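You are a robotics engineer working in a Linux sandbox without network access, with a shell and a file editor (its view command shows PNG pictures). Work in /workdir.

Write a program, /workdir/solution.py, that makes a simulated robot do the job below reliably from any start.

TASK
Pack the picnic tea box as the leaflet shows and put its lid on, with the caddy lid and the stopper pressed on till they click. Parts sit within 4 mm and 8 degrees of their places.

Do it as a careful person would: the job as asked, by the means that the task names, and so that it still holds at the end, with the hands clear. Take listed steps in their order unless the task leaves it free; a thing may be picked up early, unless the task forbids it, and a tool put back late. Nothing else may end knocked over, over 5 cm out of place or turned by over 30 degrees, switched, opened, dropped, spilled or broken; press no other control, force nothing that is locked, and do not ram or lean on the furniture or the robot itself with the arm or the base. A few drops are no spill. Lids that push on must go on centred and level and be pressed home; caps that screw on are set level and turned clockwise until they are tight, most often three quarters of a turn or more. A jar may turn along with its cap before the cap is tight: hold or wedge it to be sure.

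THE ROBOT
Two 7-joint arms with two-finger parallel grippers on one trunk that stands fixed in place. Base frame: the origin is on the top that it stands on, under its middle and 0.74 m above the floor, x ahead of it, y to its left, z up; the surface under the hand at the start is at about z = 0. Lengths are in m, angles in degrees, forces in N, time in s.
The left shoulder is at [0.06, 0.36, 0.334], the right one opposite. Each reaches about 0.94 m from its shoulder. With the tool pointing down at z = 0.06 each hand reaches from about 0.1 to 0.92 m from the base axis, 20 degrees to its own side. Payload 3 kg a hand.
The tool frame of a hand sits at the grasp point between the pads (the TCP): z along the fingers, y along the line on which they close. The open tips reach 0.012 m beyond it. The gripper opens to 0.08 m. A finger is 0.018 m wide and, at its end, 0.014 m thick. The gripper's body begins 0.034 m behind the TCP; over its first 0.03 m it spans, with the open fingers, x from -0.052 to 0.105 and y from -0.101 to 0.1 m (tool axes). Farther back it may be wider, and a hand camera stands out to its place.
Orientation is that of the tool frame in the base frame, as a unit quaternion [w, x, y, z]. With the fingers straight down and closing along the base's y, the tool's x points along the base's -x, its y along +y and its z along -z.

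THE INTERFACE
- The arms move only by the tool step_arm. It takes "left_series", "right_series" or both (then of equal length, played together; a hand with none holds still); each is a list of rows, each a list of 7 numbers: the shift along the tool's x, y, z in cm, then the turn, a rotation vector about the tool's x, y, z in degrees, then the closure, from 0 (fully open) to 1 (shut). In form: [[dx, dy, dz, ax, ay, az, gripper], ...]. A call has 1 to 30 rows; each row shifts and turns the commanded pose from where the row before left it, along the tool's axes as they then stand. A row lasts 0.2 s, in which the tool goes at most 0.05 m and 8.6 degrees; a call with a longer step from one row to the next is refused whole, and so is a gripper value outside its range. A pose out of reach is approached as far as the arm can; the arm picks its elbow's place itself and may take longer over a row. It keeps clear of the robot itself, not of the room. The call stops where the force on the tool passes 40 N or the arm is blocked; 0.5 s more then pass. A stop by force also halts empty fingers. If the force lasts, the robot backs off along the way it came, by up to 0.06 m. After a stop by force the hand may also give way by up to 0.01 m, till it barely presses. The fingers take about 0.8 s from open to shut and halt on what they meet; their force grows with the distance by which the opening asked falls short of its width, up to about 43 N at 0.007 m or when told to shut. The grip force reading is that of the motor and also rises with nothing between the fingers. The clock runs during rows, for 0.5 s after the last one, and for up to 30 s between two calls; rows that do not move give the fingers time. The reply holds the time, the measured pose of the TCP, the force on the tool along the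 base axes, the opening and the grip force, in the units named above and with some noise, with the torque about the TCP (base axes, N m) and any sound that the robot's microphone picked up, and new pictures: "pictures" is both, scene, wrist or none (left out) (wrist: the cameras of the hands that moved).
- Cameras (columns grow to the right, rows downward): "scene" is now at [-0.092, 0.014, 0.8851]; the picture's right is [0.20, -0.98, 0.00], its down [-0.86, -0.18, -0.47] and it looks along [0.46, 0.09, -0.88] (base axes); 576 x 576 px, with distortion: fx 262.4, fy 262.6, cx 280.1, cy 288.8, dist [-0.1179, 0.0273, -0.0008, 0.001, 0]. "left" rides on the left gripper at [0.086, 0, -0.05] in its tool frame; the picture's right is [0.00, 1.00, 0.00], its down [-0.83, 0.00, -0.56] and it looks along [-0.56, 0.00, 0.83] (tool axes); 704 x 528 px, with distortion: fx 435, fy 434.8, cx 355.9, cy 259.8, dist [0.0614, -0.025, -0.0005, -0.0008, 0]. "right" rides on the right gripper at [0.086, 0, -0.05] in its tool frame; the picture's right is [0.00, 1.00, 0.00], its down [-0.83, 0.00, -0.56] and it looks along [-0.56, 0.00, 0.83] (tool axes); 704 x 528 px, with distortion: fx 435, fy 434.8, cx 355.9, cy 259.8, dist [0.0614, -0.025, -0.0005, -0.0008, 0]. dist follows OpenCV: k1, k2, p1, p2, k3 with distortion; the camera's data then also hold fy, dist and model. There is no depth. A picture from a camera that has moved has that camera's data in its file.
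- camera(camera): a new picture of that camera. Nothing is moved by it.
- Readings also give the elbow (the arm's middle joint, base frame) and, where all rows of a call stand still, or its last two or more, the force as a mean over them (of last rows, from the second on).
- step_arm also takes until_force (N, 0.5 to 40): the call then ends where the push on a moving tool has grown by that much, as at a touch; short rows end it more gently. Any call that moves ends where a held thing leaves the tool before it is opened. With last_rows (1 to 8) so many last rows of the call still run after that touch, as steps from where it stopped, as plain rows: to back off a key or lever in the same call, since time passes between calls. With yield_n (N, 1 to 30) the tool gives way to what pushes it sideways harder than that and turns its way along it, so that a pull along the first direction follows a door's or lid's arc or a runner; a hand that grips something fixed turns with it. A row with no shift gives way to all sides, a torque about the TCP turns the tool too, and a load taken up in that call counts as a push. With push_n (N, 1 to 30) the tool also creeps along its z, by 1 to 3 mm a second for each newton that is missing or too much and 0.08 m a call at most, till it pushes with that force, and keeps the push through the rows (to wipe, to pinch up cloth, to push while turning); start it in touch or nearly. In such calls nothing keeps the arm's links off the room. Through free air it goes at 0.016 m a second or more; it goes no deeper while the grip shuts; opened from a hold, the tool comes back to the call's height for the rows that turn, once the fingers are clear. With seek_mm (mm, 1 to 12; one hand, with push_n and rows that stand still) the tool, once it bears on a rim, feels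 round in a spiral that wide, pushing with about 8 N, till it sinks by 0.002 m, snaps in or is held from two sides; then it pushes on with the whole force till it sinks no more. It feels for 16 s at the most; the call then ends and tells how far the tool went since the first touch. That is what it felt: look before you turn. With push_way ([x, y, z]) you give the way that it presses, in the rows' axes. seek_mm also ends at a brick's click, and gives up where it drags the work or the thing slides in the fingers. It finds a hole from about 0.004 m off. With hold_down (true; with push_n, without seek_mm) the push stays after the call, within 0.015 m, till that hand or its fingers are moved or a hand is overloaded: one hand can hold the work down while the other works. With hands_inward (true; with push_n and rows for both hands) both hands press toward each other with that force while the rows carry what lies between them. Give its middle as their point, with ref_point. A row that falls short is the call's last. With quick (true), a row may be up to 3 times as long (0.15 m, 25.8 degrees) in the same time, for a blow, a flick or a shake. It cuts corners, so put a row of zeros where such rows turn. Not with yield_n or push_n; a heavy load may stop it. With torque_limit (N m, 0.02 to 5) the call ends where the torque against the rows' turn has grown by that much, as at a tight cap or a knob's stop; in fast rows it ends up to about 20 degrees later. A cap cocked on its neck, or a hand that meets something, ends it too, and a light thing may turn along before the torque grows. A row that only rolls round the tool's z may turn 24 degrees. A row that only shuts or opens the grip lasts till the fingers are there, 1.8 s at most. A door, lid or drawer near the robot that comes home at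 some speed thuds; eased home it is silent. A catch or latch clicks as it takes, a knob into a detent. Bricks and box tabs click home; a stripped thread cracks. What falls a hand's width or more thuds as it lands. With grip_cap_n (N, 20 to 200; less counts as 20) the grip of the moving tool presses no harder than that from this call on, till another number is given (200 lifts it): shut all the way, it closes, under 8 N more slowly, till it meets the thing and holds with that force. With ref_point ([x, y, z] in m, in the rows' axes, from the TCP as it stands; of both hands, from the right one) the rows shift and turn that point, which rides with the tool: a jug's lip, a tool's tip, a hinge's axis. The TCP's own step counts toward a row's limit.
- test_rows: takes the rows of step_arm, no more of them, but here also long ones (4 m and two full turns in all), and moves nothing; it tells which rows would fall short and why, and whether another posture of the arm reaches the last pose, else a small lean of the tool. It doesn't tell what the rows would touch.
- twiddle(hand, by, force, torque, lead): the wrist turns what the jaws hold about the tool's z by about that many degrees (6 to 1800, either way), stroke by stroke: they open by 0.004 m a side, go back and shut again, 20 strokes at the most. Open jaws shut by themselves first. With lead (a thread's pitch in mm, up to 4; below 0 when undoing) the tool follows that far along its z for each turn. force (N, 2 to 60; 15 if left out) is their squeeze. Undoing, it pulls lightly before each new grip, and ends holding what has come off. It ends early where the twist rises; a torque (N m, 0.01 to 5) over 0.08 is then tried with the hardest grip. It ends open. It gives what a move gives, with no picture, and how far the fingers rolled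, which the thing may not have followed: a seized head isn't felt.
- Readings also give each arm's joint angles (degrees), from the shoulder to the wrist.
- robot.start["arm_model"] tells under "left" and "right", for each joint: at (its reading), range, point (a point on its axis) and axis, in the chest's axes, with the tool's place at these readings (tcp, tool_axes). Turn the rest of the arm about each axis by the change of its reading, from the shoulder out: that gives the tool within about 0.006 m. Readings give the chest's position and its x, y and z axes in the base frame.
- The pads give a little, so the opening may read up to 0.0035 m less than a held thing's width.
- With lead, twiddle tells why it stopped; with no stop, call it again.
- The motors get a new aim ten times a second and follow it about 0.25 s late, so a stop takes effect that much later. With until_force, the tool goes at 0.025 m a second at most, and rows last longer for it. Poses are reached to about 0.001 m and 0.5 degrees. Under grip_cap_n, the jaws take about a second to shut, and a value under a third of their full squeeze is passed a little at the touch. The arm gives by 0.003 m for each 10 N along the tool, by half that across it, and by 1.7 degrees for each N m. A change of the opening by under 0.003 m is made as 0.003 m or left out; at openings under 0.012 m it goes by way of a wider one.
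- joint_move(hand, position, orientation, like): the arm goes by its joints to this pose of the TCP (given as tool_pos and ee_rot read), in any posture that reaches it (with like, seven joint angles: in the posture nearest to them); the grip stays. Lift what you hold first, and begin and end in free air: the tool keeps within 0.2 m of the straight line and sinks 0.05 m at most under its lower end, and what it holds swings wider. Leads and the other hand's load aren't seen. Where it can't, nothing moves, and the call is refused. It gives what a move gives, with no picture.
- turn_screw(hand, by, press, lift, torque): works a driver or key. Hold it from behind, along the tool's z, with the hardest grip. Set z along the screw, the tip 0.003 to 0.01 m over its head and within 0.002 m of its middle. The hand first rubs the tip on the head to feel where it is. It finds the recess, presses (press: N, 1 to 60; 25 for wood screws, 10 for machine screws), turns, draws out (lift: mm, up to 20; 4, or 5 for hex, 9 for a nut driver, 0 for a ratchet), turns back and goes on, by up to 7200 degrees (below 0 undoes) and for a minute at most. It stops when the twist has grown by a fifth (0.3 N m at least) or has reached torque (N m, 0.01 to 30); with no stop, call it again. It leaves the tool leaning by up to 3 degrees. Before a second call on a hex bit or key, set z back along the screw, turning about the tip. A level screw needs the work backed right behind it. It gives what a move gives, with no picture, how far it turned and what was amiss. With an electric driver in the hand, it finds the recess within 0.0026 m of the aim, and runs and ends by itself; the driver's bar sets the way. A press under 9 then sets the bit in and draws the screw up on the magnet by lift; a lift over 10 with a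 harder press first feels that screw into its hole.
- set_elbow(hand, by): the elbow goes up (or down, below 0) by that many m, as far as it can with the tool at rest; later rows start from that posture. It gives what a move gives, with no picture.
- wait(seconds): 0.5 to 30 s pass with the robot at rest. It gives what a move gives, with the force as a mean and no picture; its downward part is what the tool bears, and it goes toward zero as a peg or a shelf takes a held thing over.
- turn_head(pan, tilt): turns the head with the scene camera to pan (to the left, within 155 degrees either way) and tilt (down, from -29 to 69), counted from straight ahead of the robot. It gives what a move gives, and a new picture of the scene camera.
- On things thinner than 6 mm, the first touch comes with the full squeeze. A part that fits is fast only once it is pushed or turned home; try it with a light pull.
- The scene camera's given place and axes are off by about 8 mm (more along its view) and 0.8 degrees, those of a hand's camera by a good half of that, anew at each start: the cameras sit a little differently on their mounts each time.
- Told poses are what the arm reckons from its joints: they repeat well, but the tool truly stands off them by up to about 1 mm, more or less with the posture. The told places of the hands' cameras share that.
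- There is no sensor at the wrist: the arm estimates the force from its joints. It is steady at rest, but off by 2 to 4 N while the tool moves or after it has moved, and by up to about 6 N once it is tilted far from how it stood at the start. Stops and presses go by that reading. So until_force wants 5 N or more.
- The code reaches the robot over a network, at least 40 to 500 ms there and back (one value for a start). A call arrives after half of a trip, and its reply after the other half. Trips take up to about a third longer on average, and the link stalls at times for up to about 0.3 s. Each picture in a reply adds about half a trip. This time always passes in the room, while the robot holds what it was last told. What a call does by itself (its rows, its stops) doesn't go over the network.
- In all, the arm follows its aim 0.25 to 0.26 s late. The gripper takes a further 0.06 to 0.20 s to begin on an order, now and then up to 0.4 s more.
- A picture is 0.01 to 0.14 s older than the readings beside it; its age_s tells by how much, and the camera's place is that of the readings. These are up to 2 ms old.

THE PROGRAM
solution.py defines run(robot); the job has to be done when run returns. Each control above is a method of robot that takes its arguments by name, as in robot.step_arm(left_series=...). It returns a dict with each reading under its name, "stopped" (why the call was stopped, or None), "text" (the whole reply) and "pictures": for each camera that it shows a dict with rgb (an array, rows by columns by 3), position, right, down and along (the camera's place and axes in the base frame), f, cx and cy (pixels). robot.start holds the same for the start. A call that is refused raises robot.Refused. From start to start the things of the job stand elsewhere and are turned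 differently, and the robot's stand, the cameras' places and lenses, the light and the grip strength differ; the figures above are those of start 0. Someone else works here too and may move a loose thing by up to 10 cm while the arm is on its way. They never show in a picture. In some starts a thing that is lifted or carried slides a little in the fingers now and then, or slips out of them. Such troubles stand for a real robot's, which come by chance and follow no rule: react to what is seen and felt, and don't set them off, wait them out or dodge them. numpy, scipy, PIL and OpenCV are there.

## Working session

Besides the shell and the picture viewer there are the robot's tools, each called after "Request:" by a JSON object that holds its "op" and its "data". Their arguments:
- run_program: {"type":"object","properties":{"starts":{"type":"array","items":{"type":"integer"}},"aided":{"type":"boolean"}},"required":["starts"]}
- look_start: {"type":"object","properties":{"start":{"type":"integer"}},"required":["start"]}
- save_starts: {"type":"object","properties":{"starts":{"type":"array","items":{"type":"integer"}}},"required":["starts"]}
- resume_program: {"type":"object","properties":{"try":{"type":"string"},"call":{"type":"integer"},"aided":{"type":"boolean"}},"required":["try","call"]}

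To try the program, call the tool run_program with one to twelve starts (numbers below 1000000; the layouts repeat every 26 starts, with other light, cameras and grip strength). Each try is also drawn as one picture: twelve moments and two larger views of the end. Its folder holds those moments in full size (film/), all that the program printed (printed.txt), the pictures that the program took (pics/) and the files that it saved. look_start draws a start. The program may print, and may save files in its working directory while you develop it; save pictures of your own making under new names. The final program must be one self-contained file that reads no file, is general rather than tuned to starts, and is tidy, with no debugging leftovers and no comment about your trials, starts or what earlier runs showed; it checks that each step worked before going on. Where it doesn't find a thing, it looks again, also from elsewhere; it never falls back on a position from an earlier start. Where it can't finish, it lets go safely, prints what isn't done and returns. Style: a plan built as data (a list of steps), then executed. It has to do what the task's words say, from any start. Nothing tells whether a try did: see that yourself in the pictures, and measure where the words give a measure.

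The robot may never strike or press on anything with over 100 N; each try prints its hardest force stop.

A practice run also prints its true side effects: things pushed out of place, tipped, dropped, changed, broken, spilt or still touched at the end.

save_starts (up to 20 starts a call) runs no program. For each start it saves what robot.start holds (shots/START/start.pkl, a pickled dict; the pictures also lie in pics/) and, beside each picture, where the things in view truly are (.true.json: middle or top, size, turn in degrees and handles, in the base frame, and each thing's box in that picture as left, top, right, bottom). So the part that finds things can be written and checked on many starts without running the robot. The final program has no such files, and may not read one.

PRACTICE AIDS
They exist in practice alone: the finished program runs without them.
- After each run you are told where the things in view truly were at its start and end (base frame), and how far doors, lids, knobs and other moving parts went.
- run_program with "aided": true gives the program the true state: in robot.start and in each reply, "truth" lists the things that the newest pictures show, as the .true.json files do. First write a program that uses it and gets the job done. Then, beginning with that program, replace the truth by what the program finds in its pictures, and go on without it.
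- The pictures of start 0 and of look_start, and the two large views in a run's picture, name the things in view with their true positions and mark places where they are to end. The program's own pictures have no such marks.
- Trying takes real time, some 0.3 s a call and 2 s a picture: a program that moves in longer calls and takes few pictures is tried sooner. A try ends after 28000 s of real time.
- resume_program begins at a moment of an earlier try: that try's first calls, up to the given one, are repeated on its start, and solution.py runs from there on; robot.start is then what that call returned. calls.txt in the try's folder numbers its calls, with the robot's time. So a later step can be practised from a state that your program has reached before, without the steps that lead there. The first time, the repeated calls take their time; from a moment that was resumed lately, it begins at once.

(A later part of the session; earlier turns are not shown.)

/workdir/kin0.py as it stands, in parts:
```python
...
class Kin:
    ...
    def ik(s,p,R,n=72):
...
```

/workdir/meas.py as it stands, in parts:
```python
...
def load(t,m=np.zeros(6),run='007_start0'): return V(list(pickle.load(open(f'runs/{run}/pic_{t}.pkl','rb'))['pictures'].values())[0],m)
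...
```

View /workdir/tmp/a.png

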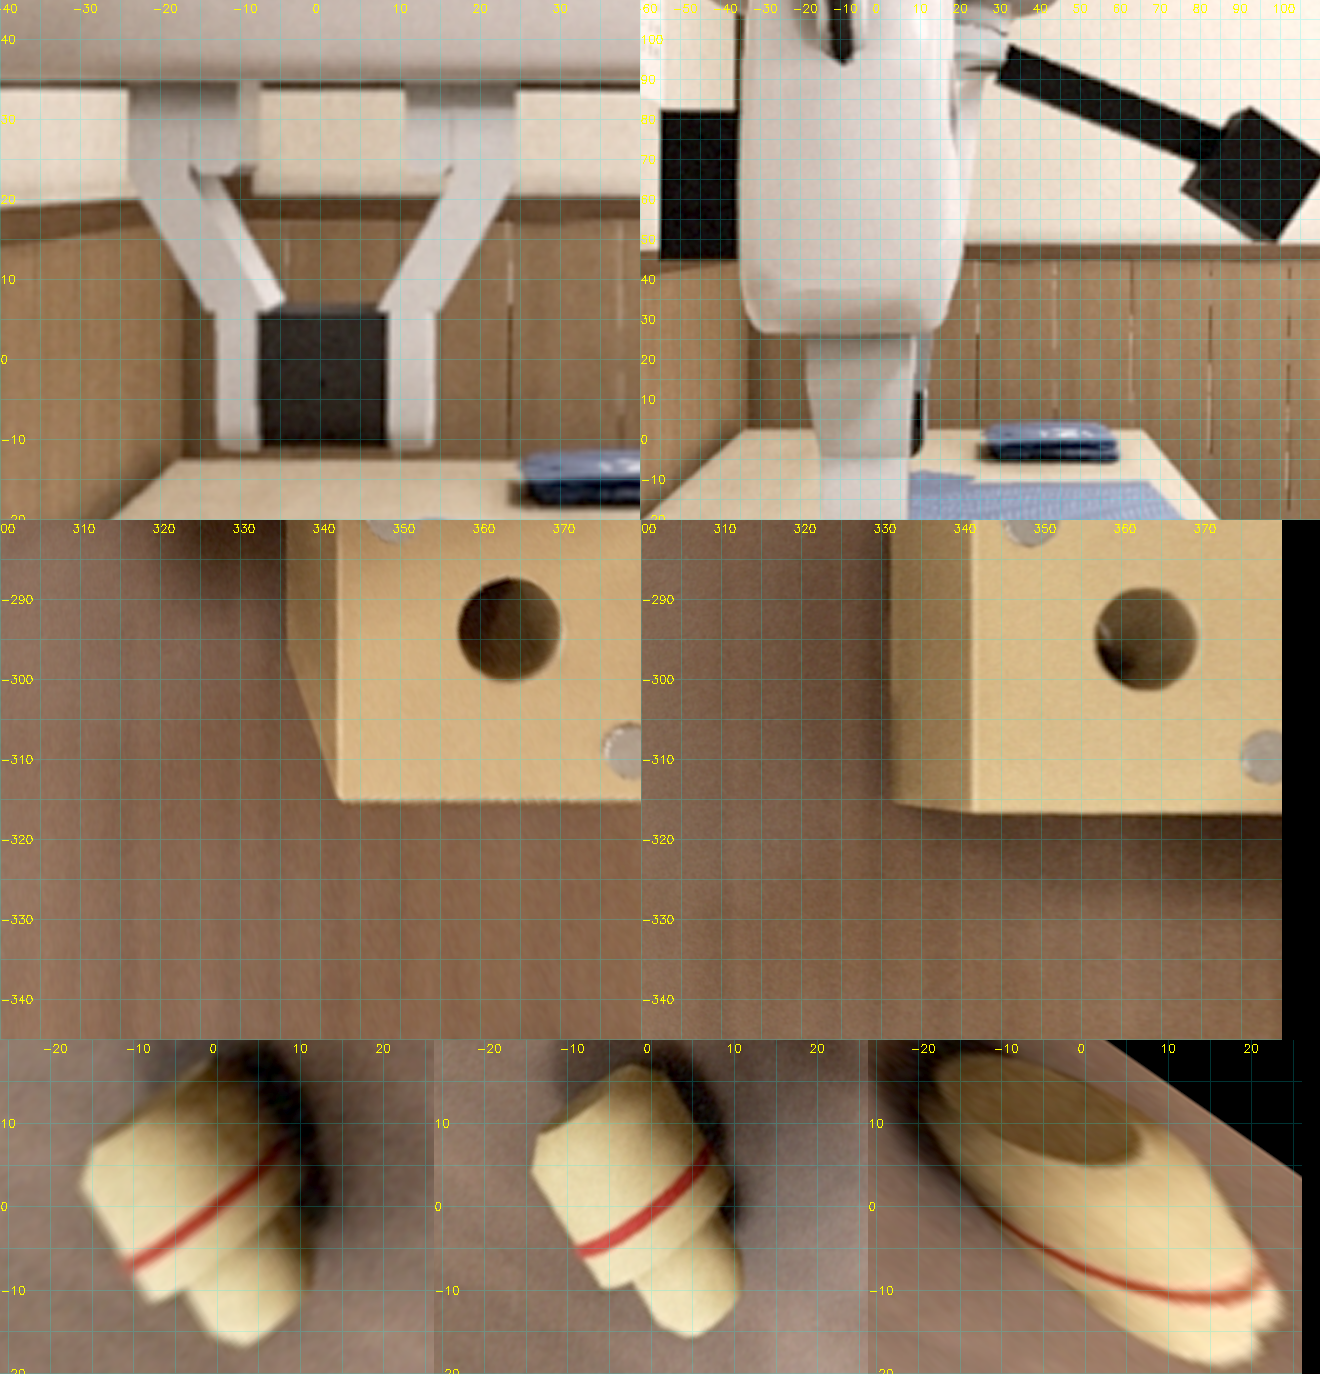

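```bash
cd /workdir; cat > src/a_head.py <<'EOF'
"""Packs the picnic tea box in the order of its leaflet and puts the lid on.

The parts are found with the hand cameras, by fitting solid models of them to the pictures.
Hand, grasp and arm posture are chosen for each part from what is in reach and clear.
Poses are 4 x 4 matrices in the base frame; lengths are in m and angles in degrees, except
for joint angles (radians) and the tables that are marked as being in mm.
"""
from dataclasses import dataclass, field
from itertools import product

import cv2
import numpy as np
from scipy.optimize import least_squares
from scipy.spatial.transform import Rotation

MM = 1e-3


class Setback(Exception):
    """Something did not work out; the step may be tried again."""


# ---------------------------------------------------------------- poses

def shift(x=0.0, y=0.0, z=0.0):
    """A translation; arrays give a stack of them."""
    offset = np.stack(np.broadcast_arrays(x, y, z), -1)
    pose = np.tile(np.eye(4), offset.shape[:-1] + (1, 1))
    pose[..., :3, 3] = offset
    return pose


def turn(axis, degrees):
    """A rotation about 'x', 'y' or 'z'; an array of angles gives a stack of them."""
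    angle = np.radians(degrees)
    i, j = {"x": (1, 2), "y": (2, 0), "z": (0, 1)}[axis]
    pose = np.tile(np.eye(4), np.shape(angle) + (1, 1))
    pose[..., i, i] = pose[..., j, j] = np.cos(angle)
    pose[..., j, i] = np.sin(angle)
    pose[..., i, j] = -np.sin(angle)
    return pose


def twist(offsets):
    """The small motion given by a translation and a rotation vector (radians)."""
    pose = shift(*offsets[:3])
    pose[:3, :3] = cv2.Rodrigues(np.asarray(offsets[3:6], float))[0]
    return pose


def carry(pose, points):
    """Points of a pose's own frame, in the frame that the pose is given in."""
    return np.asarray(points) @ pose[..., :3, :3].swapaxes(-1, -2) + pose[..., None, :3, 3]


def unit(vectors):
    return vectors / np.maximum(np.linalg.norm(vectors, axis=-1, keepdims=True), 1e-12)


def angle_between(a, b):
    return np.degrees(np.arccos(np.clip((unit(a) * unit(b)).sum(-1), -1, 1)))


def heading(vector):
    return np.degrees(np.arctan2(vector[..., 1], vector[..., 0]))


def swing(source, target):
    """The shortest rotation that takes one direction into another."""
    return twist([0, 0, 0, *unit(np.cross(source, target)) * np.radians(angle_between(source, target))])


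def about(point, motion):
    """A motion made about the given point instead of the origin."""
    return shift(*point) @ motion @ shift(*-np.asarray(point))


inverse = np.linalg.inv
UP = np.array([0.0, 0.0, 1.0])
FINGERS_DOWN = turn("y", 180)

EOF
cat > src/b_arm.py <<'EOF'

# ---------------------------------------------------------------- the arms' geometry

LINKS = [turn("x", tip) @ shift(a, 0, d) for a, d, tip in
         [(0, 0, 0), (0, 0, -90), (0, 0.316, 90), (0.0825, 0, 90), (-0.0825, 0.384, -90), (0, 0, 90),
          (0.088, 0, 90)]]
TOOL = shift(0, 0, 0.207) @ turn("z", 180)

# Balls (x, y, z, radius; mm) that cover links 1 to 6, each in its link's frame.
LINK_BALLS = [np.array(balls) * MM for balls in (
    [(0, 0, -120, 60), (0, -40, -70, 55), (0, -30, 0, 60), (0, -80, 0, 58)],
    [(0, 0, 30, 60), (0, 0, 80, 58), (0, -70, 40, 55), (0, -120, 0, 60), (0, -170, 0, 60)],
    [(0, 0, -100, 60), (40, 30, -40, 58), (80, 60, 0, 55), (80, 20, 0, 55)],
    [(0, 0, 20, 55), (0, 0, 60, 55), (-45, 40, 30, 58), (-80, 100, 0, 58)],
    [(0, 0, -220, 58), (0, 40, -180, 48), (0, 80, -130, 32), (0, 90, -80, 32), (0, 85, 0, 48), (0, 35, 0, 50)],
    [(0, 0, 5, 50), (45, 10, 0, 50), (88, 35, 0, 48), (88, -15, 0, 48)])]
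UPPER_ARM, FOREARM, WRIST = slice(0, 9), slice(15, 20), slice(20, None)

# The gripper's body, the case on its back and its camera, in the tool frame.
PALM_BALLS = MM * np.array(
    [(x, y, -42, 8) for x in (-13, 13) for y in np.linspace(-94, 94, 15)]
    + [(x, y, -78, 20) for x in (-11, 11) for y in np.linspace(-84, 84, 7)]
    + [(-44, y, z, 9) for y in (-22, 0, 22) for z in (-55, -75)]
    + [(0, 0, -125, 47), (0, 65, -115, 30), (0, -65, -115, 30), (96, 0, -66, 21), (60, 0, -83, 12)])


def finger_balls(opening):
    finger = MM * np.array([(-4, 7, 7, 5), (4, 7, 7, 5), (0, 7, -2, 9), (0, 15, -22, 11)])
    finger[:, 1] += opening / 2
    return np.vstack([finger, finger * [1, -1, 1, 1]])


def placed_balls(pose, balls):
    centres = carry(pose, balls[:, :3])
    return np.concatenate([centres, np.broadcast_to(balls[:, 3:], centres.shape[:-1] + (1,))], -1)


def gap_between(balls, others):
    """The least gap between two sets of balls."""
    a, b = balls[..., :3], others[..., :3]
    squares = (a * a).sum(-1)[..., None] + (b * b).sum(-1)[..., None, :] - 2 * a @ b.swapaxes(-1, -2)
    return (np.sqrt(np.maximum(squares, 0)) - balls[..., 3:] - others[..., None, :, 3]).min((-1, -2))


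@dataclass
class Prism:
    """An upright obstacle: a rectangle, grown by a radius, that reaches from the table to `top`."""
    centre: np.ndarray
    top: float
    radius: float = 0.0
    half: tuple = (0.0, 0.0)
    yaw: float = 0.0

    def gap(self, balls):
        flat = np.abs((balls[..., :2] - self.centre[:2]) @ turn("z", self.yaw)[:2, :2]) - self.half
        side = np.hypot(*np.maximum(np.moveaxis(flat, -1, 0), 0)) - self.radius
        over = balls[..., 2] - self.top
        return np.where((side > 0) & (over > 0), np.hypot(side, over), np.maximum(side, over)) - balls[..., 3]


@dataclass
class Wedge:
    """The leaflet on its stand: a board that leans back from its foot edge."""
    pose: np.ndarray

    def gap(self, balls):
        x, y, z = np.moveaxis(carry(inverse(self.pose), balls[..., :3]), -1, 0)
        faces = np.stack([0.585 * z - 0.811 * x, np.abs(y) - 0.212, z - 0.267])
        outside = np.linalg.norm(np.maximum(faces, 0), axis=0)
        return np.where(outside > 0, outside, faces.max(0)) - balls[..., 3]


WALL_AND_MAST = [Prism(np.array([1.79, 0.0]), 3.0, half=(1.0, 3.0)),
                 Prism(np.array([-0.06, 0.0]), 0.16, 0.04, (0.035, 0.0)),
                 Prism(np.array([-0.09, 0.0]), 1.0, 0.05)]


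def gap_to(obstacles, balls):
    return np.min([balls[..., 0] * 0 + 1] + [obstacle.gap(balls) for obstacle in obstacles], axis=(0, -1))


class Chain:
    """Kinematics of one arm. Its joint vectors count alike for both arms; readings are mirrored."""

    def __init__(self, model, chest):
        self.side = np.sign(model["axis"][0][2])
        self.shoulder = np.add(chest, model["point"][0])
        self.signs = np.array([self.side, 1, self.side, -1, self.side, -1, self.side])
        self.zeros = np.array([0, 0, 0, 0, 0, 180.0, 0])
        self.low, self.high = np.sort(self.joints(np.transpose(model["range"])), axis=0)
        self.foot = [Prism(self.shoulder, 0.07, 0.074), Prism(self.shoulder, 0.2, 0.062),
                     Prism(self.shoulder - [0.085, 0, 0], 0.11, 0.02, (0.05, 0.07))]

    def joints(self, readings):
        return np.radians(self.signs * readings + self.zeros)

    def readings(self, joints):
        return (np.degrees(joints) - self.zeros) * self.signs

    def frames(self, joints):
        """The frames of the seven links and of the tool."""
        frames = [shift(*self.shoulder)]
        for k, link in enumerate(LINKS):
            frames.append(frames[-1] @ link @ turn("z", np.degrees(joints[..., k])))
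        return np.stack(frames[1:] + [frames[-1] @ TOOL], -3)

    def tool(self, joints):
        return self.frames(joints)[..., 7, :, :]

    def balls(self, joints):
        frames = self.frames(joints)
        return np.concatenate([placed_balls(frames[..., k, :, :], balls) for k, balls in enumerate(LINK_BALLS)], -2)

    def slack(self, joints):
        """Degrees left to the nearest joint's end."""
        return np.degrees(np.minimum(joints - self.low, self.high - joints).min(-1))

    def follow(self, poses, joints, rounds=8, keep_elbow=False):
        """Joint vectors for a stack of poses, close to the given ones, and which of them fit."""
        joints = joints.copy()
        for _ in range(rounds):
            frames = self.frames(joints)
            tool, axes = frames[:, 7], frames[:, :7, :3, 2]
            spin = Rotation.from_matrix(poses[:, :3, :3] @ tool[:, :3, :3].swapaxes(1, 2)).as_rotvec()
            error = np.hstack([poses[:, :3, 3] - tool[:, :3, 3], 0.3 * spin])
            rates = np.dstack([np.cross(axes, tool[:, None, :3, 3] - frames[:, :7, :3, 3]), 0.3 * axes])
            if keep_elbow:
                rates[:, 2] = 0
            step = (rates @ np.linalg.solve(rates.swapaxes(1, 2) @ rates + 1e-4 * np.eye(6), error[..., None]))[..., 0]
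            joints += step / np.maximum(np.abs(step).max(1, keepdims=True) / 0.4, 1)
            joints[:, 3] = np.clip(joints[:, 3], -3.3, -0.5)
        return joints, np.linalg.norm(error, axis=1) < 0.5 * MM

    def reach(self, poses, elbow):
        """Joint vectors with the elbow up and swung aside by the given angles, and which of them fit."""
        way = poses[:, :3, 2]
        wrist = poses[:, :3, 3] - 0.207 * way - self.shoulder
        outward = unit(wrist * [1, 1, 0])
        across = np.cross(UP, outward)
        offset = unit(np.cross(way, across))
        wrist -= 0.088 * offset
        span = np.clip(np.linalg.norm(wrist, axis=1), 0.2, 0.7)
        lift = np.arctan2((wrist * outward).sum(1), wrist[:, 2]) - np.arccos((span ** 2 - 0.0476) / (0.6532 * span)) - 0.255
        bend = np.arccos((0.261 - span ** 2) / 0.2566) - 3.608
        pitch = np.arctan2((way * outward).sum(1), -way[:, 2])
        roll = np.arctan2((poses[:, :3, 1] * offset).sum(1), -(poses[:, :3, 0] * offset).sum(1))
        guess = np.stack([np.radians(heading(outward)) - elbow * np.cos(lift), lift, elbow, bend, 0 * bend,
                          np.minimum(lift - bend + pitch, 3.0), roll], 1)
        joints, fits = self.follow(poses, guess, 16, keep_elbow=True)
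        middle = (self.low + self.high) / 2
        return (joints - middle + np.pi) % (2 * np.pi) - np.pi + middle, fits

EOF
cat > t_kin.py <<'EOF'
import pickle,time
exec(open('src/a_head.py').read()+open('src/b_arm.py').read())
np.set_printoptions(precision=3,suppress=True,linewidth=200)
st=pickle.load(open('shots/0/start.pkl','rb'))
from kin0 import Kin
for h in ('left','right'):
    c=Chain(st['arm_model'][h],st['chest position']); k=Kin(h)
    q=c.joints(np.array(st['arm_model'][h]['at'])); print(c.tool(q)[:3,3],c.side)
    rng=np.random.default_rng(0); N=600
    r=rng.uniform(.15,.85,N); a=rng.uniform(-1.5,1.5,N)
    T=shift(.06+r*np.cos(a),c.shoulder[1]+r*np.sin(a),rng.uniform(.01,.2,N))@turn('z',rng.uniform(0,360,N))@turn('y',rng.choice([0,0,15,30,45,-15,-30,-45,60],N))@FINGERS_DOWN
    t=time.time(); ok=np.zeros(N,bool)
    for e in (0,35,-35,70,-70):
        J,f=c.reach(T,np.full(N,np.radians(e))); f&=c.slack(J)>5; ok|=f; print(e,f.mean(),ok.mean())
    print(time.time()-t)
    an=[]
    for i in range(N):
        Q=k.ik(T[i,:3,3],T[i,:3,:3],500); Q=Q[(abs(Q[:,2])<1.23)&(abs(Q[:,4])<1.6)]
        an.append(len(Q)>0 and c.slack(Q).max()>5)
    an=np.array(an); print('analytic',an.mean(),(an&~ok).sum(),(ok&~an).sum())
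EOF
python3 t_kin.py
```

```text
[0.536 0.418 0.281] -1.0
0 0.6583333333333333 0.6583333333333333
35 0.6416666666666667 0.6866666666666666
-35 0.6516666666666666 0.7033333333333334
70 0.5916666666666667 0.7316666666666667
-70 0.5733333333333334 0.735
0.45688700675964355
analytic 0.7116666666666667 1 15
[ 0.534 -0.103  0.283] 1.0
0 0.64 0.64
35 0.635 0.6766666666666666
-35 0.635 0.7033333333333334
70 0.5883333333333334 0.7233333333333334
-70 0.5566666666666666 0.7283333333333334
0.3495492935180664
analytic 0.7033333333333334 2 17
```

```bash
cd /workdir && ls && ls runs && cat src/a_head.py src/b_arm.py
```

```text
d7
ex1.py
ex2.py
ex3.py
ex4.py
ex5.py
kin0.py
lay.py
lib0.py
meas.py
meas2.py
meas3.py
meas4.py
mont.py
pics
runs
shots
solution.py
src
start0
t_kin.py
tmp
003_start0
004_start0
005_start0
006_start0
006_start1
006_start2
006_start3
007_start0
"""Packs the picnic tea box in the order of its leaflet and puts the lid on.

The parts are found with the hand cameras, by fitting solid models of them to the pictures.
Hand, grasp and arm posture are chosen for each part from what is in reach and clear.
Poses are 4 x 4 matrices in the base frame; lengths are in m and angles in degrees, except
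for joint angles (radians) and the tables that are marked as being in mm.
"""
from dataclasses import dataclass, field
from itertools import product

import cv2
import numpy as np
from scipy.optimize import least_squares
from scipy.spatial.transform import Rotation

MM = 1e-3


class Setback(Exception):
    """Something did not work out; the step may be tried again."""


# ---------------------------------------------------------------- poses

def shift(x=0.0, y=0.0, z=0.0):
    """A translation; arrays give a stack of them."""
    offset = np.stack(np.broadcast_arrays(x, y, z), -1)
    pose = np.tile(np.eye(4), offset.shape[:-1] + (1, 1))
    pose[..., :3, 3] = offset
    return pose


def turn(axis, degrees):
    """A rotation about 'x', 'y' or 'z'; an array of angles gives a stack of them."""
    angle = np.radians(degrees)
    i, j = {"x": (1, 2), "y": (2, 0), "z": (0, 1)}[axis]
    pose = np.tile(np.eye(4), np.shape(angle) + (1, 1))
    pose[..., i, i] = pose[..., j, j] = np.cos(angle)
    pose[..., j, i] = np.sin(angle)
    pose[..., i, j] = -np.sin(angle)
    return pose


def twist(offsets):
    """The small motion given by a translation and a rotation vector (radians)."""
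    pose = shift(*offsets[:3])
    pose[:3, :3] = cv2.Rodrigues(np.asarray(offsets[3:6], float))[0]
    return pose


def carry(pose, points):
    """Points of a pose's own frame, in the frame that the pose is given in."""
    return np.asarray(points) @ pose[..., :3, :3].swapaxes(-1, -2) + pose[..., None, :3, 3]


def unit(vectors):
    return vectors / np.maximum(np.linalg.norm(vectors, axis=-1, keepdims=True), 1e-12)


def angle_between(a, b):
    return np.degrees(np.arccos(np.clip((unit(a) * unit(b)).sum(-1), -1, 1)))


def heading(vector):
    return np.degrees(np.arctan2(vector[..., 1], vector[..., 0]))


def swing(source, target):
    """The shortest rotation that takes one direction into another."""
    return twist([0, 0, 0, *unit(np.cross(source, target)) * np.radians(angle_between(source, target))])


def about(point, motion):
    """A motion made about the given point instead of the origin."""
    return shift(*point) @ motion @ shift(*-np.asarray(point))


inverse = np.linalg.inv
UP = np.array([0.0, 0.0, 1.0])
FINGERS_DOWN = turn("y", 180)


# ---------------------------------------------------------------- the arms' geometry

LINKS = [turn("x", tip) @ shift(a, 0, d) for a, d, tip in
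         [(0, 0, 0), (0, 0, -90), (0, 0.316, 90), (0.0825, 0, 90), (-0.0825, 0.384, -90), (0, 0, 90),
          (0.088, 0, 90)]]
TOOL = shift(0, 0, 0.207) @ turn("z", 180)

# Balls (x, y, z, radius; mm) that cover links 1 to 6, each in its link's frame.
LINK_BALLS = [np.array(balls) * MM for balls in (
    [(0, 0, -120, 60), (0, -40, -70, 55), (0, -30, 0, 60), (0, -80, 0, 58)],
    [(0, 0, 30, 60), (0, 0, 80, 58), (0, -70, 40, 55), (0, -120, 0, 60), (0, -170, 0, 60)],
    [(0, 0, -100, 60), (40, 30, -40, 58), (80, 60, 0, 55), (80, 20, 0, 55)],
    [(0, 0, 20, 55), (0, 0, 60, 55), (-45, 40, 30, 58), (-80, 100, 0, 58)],
    [(0, 0, -220, 58), (0, 40, -180, 48), (0, 80, -130, 32), (0, 90, -80, 32), (0, 85, 0, 48), (0, 35, 0, 50)],
    [(0, 0, 5, 50), (45, 10, 0, 50), (88, 35, 0, 48), (88, -15, 0, 48)])]
UPPER_ARM, FOREARM, WRIST = slice(0, 9), slice(15, 20), slice(20, None)

# The gripper's body, the case on its back and its camera, in the tool frame.
PALM_BALLS = MM * np.array(
    [(x, y, -42, 8) for x in (-13, 13) for y in np.linspace(-94, 94, 15)]
    + [(x, y, -78, 20) for x in (-11, 11) for y in np.linspace(-84, 84, 7)]
    + [(-44, y, z, 9) for y in (-22, 0, 22) for z in (-55, -75)]
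    + [(0, 0, -125, 47), (0, 65, -115, 30), (0, -65, -115, 30), (96, 0, -66, 21), (60, 0, -83, 12)])


def finger_balls(opening):
    finger = MM * np.array([(-4, 7, 7, 5), (4, 7, 7, 5), (0, 7, -2, 9), (0, 15, -22, 11)])
    finger[:, 1] += opening / 2
    return np.vstack([finger, finger * [1, -1, 1, 1]])


def placed_balls(pose, balls):
    centres = carry(pose, balls[:, :3])
    return np.concatenate([centres, np.broadcast_to(balls[:, 3:], centres.shape[:-1] + (1,))], -1)


def gap_between(balls, others):
    """The least gap between two sets of balls."""
    a, b = balls[..., :3], others[..., :3]
    squares = (a * a).sum(-1)[..., None] + (b * b).sum(-1)[..., None, :] - 2 * a @ b.swapaxes(-1, -2)
    return (np.sqrt(np.maximum(squares, 0)) - balls[..., 3:] - others[..., None, :, 3]).min((-1, -2))


@dataclass
class Prism:
    """An upright obstacle: a rectangle, grown by a radius, that reaches from the table to `top`."""
    centre: np.ndarray
    top: float
    radius: float = 0.0
    half: tuple = (0.0, 0.0)
    yaw: float = 0.0

    def gap(self, balls):
        flat = np.abs((balls[..., :2] - self.centre[:2]) @ turn("z", self.yaw)[:2, :2]) - self.half
        side = np.hypot(*np.maximum(np.moveaxis(flat, -1, 0), 0)) - self.radius
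        over = balls[..., 2] - self.top
        return np.where((side > 0) & (over > 0), np.hypot(side, over), np.maximum(side, over)) - balls[..., 3]


@dataclass
class Wedge:
    """The leaflet on its stand: a board that leans back from its foot edge."""
    pose: np.ndarray

    def gap(self, balls):
        x, y, z = np.moveaxis(carry(inverse(self.pose), balls[..., :3]), -1, 0)
        faces = np.stack([0.585 * z - 0.811 * x, np.abs(y) - 0.212, z - 0.267])
        outside = np.linalg.norm(np.maximum(faces, 0), axis=0)
        return np.where(outside > 0, outside, faces.max(0)) - balls[..., 3]


WALL_AND_MAST = [Prism(np.array([1.79, 0.0]), 3.0, half=(1.0, 3.0)),
                 Prism(np.array([-0.06, 0.0]), 0.16, 0.04, (0.035, 0.0)),
                 Prism(np.array([-0.09, 0.0]), 1.0, 0.05)]


def gap_to(obstacles, balls):
    return np.min([balls[..., 0] * 0 + 1] + [obstacle.gap(balls) for obstacle in obstacles], axis=(0, -1))


class Chain:
    """Kinematics of one arm. Its joint vectors count alike for both arms; readings are mirrored."""

    def __init__(self, model, chest):
        self.side = np.sign(model["axis"][0][2])
        self.shoulder = np.add(chest, model["point"][0])
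        self.signs = np.array([self.side, 1, self.side, -1, self.side, -1, self.side])
        self.zeros = np.array([0, 0, 0, 0, 0, 180.0, 0])
        self.low, self.high = np.sort(self.joints(np.transpose(model["range"])), axis=0)
        self.foot = [Prism(self.shoulder, 0.07, 0.074), Prism(self.shoulder, 0.2, 0.062),
                     Prism(self.shoulder - [0.085, 0, 0], 0.11, 0.02, (0.05, 0.07))]

    def joints(self, readings):
        return np.radians(self.signs * readings + self.zeros)

    def readings(self, joints):
        return (np.degrees(joints) - self.zeros) * self.signs

    def frames(self, joints):
        """The frames of the seven links and of the tool."""
        frames = [shift(*self.shoulder)]
        for k, link in enumerate(LINKS):
            frames.append(frames[-1] @ link @ turn("z", np.degrees(joints[..., k])))
        return np.stack(frames[1:] + [frames[-1] @ TOOL], -3)

    def tool(self, joints):
        return self.frames(joints)[..., 7, :, :]

    def balls(self, joints):
        frames = self.frames(joints)
        return np.concatenate([placed_balls(frames[..., k, :, :], balls) for k, balls in enumerate(LINK_BALLS)], -2)

    def slack(self, joints):
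        """Degrees left to the nearest joint's end."""
        return np.degrees(np.minimum(joints - self.low, self.high - joints).min(-1))

    def follow(self, poses, joints, rounds=8, keep_elbow=False):
        """Joint vectors for a stack of poses, close to the given ones, and which of them fit."""
        joints = joints.copy()
        for _ in range(rounds):
            frames = self.frames(joints)
            tool, axes = frames[:, 7], frames[:, :7, :3, 2]
            spin = Rotation.from_matrix(poses[:, :3, :3] @ tool[:, :3, :3].swapaxes(1, 2)).as_rotvec()
            error = np.hstack([poses[:, :3, 3] - tool[:, :3, 3], 0.3 * spin])
            rates = np.dstack([np.cross(axes, tool[:, None, :3, 3] - frames[:, :7, :3, 3]), 0.3 * axes])
            if keep_elbow:
                rates[:, 2] = 0
            step = (rates @ np.linalg.solve(rates.swapaxes(1, 2) @ rates + 1e-4 * np.eye(6), error[..., None]))[..., 0]
            joints += step / np.maximum(np.abs(step).max(1, keepdims=True) / 0.4, 1)
            joints[:, 3] = np.clip(joints[:, 3], -3.3, -0.5)
        return joints, np.linalg.norm(error, axis=1) < 0.5 * MM

    def reach(self, poses, elbow):
        """Joint vectors with the elbow up and swung aside by the given angles, and which of them fit."""
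        way = poses[:, :3, 2]
        wrist = poses[:, :3, 3] - 0.207 * way - self.shoulder
        outward = unit(wrist * [1, 1, 0])
        across = np.cross(UP, outward)
        offset = unit(np.cross(way, across))
        wrist -= 0.088 * offset
        span = np.clip(np.linalg.norm(wrist, axis=1), 0.2, 0.7)
        lift = np.arctan2((wrist * outward).sum(1), wrist[:, 2]) - np.arccos((span ** 2 - 0.0476) / (0.6532 * span)) - 0.255
        bend = np.arccos((0.261 - span ** 2) / 0.2566) - 3.608
        pitch = np.arctan2((way * outward).sum(1), -way[:, 2])
        roll = np.arctan2((poses[:, :3, 1] * offset).sum(1), -(poses[:, :3, 0] * offset).sum(1))
        guess = np.stack([np.radians(heading(outward)) - elbow * np.cos(lift), lift, elbow, bend, 0 * bend,
                          np.minimum(lift - bend + pitch, 3.0), roll], 1)
        joints, fits = self.follow(poses, guess, 16, keep_elbow=True)
        middle = (self.low + self.high) / 2
        return (joints - middle + np.pi) % (2 * np.pi) - np.pi + middle, fits
```

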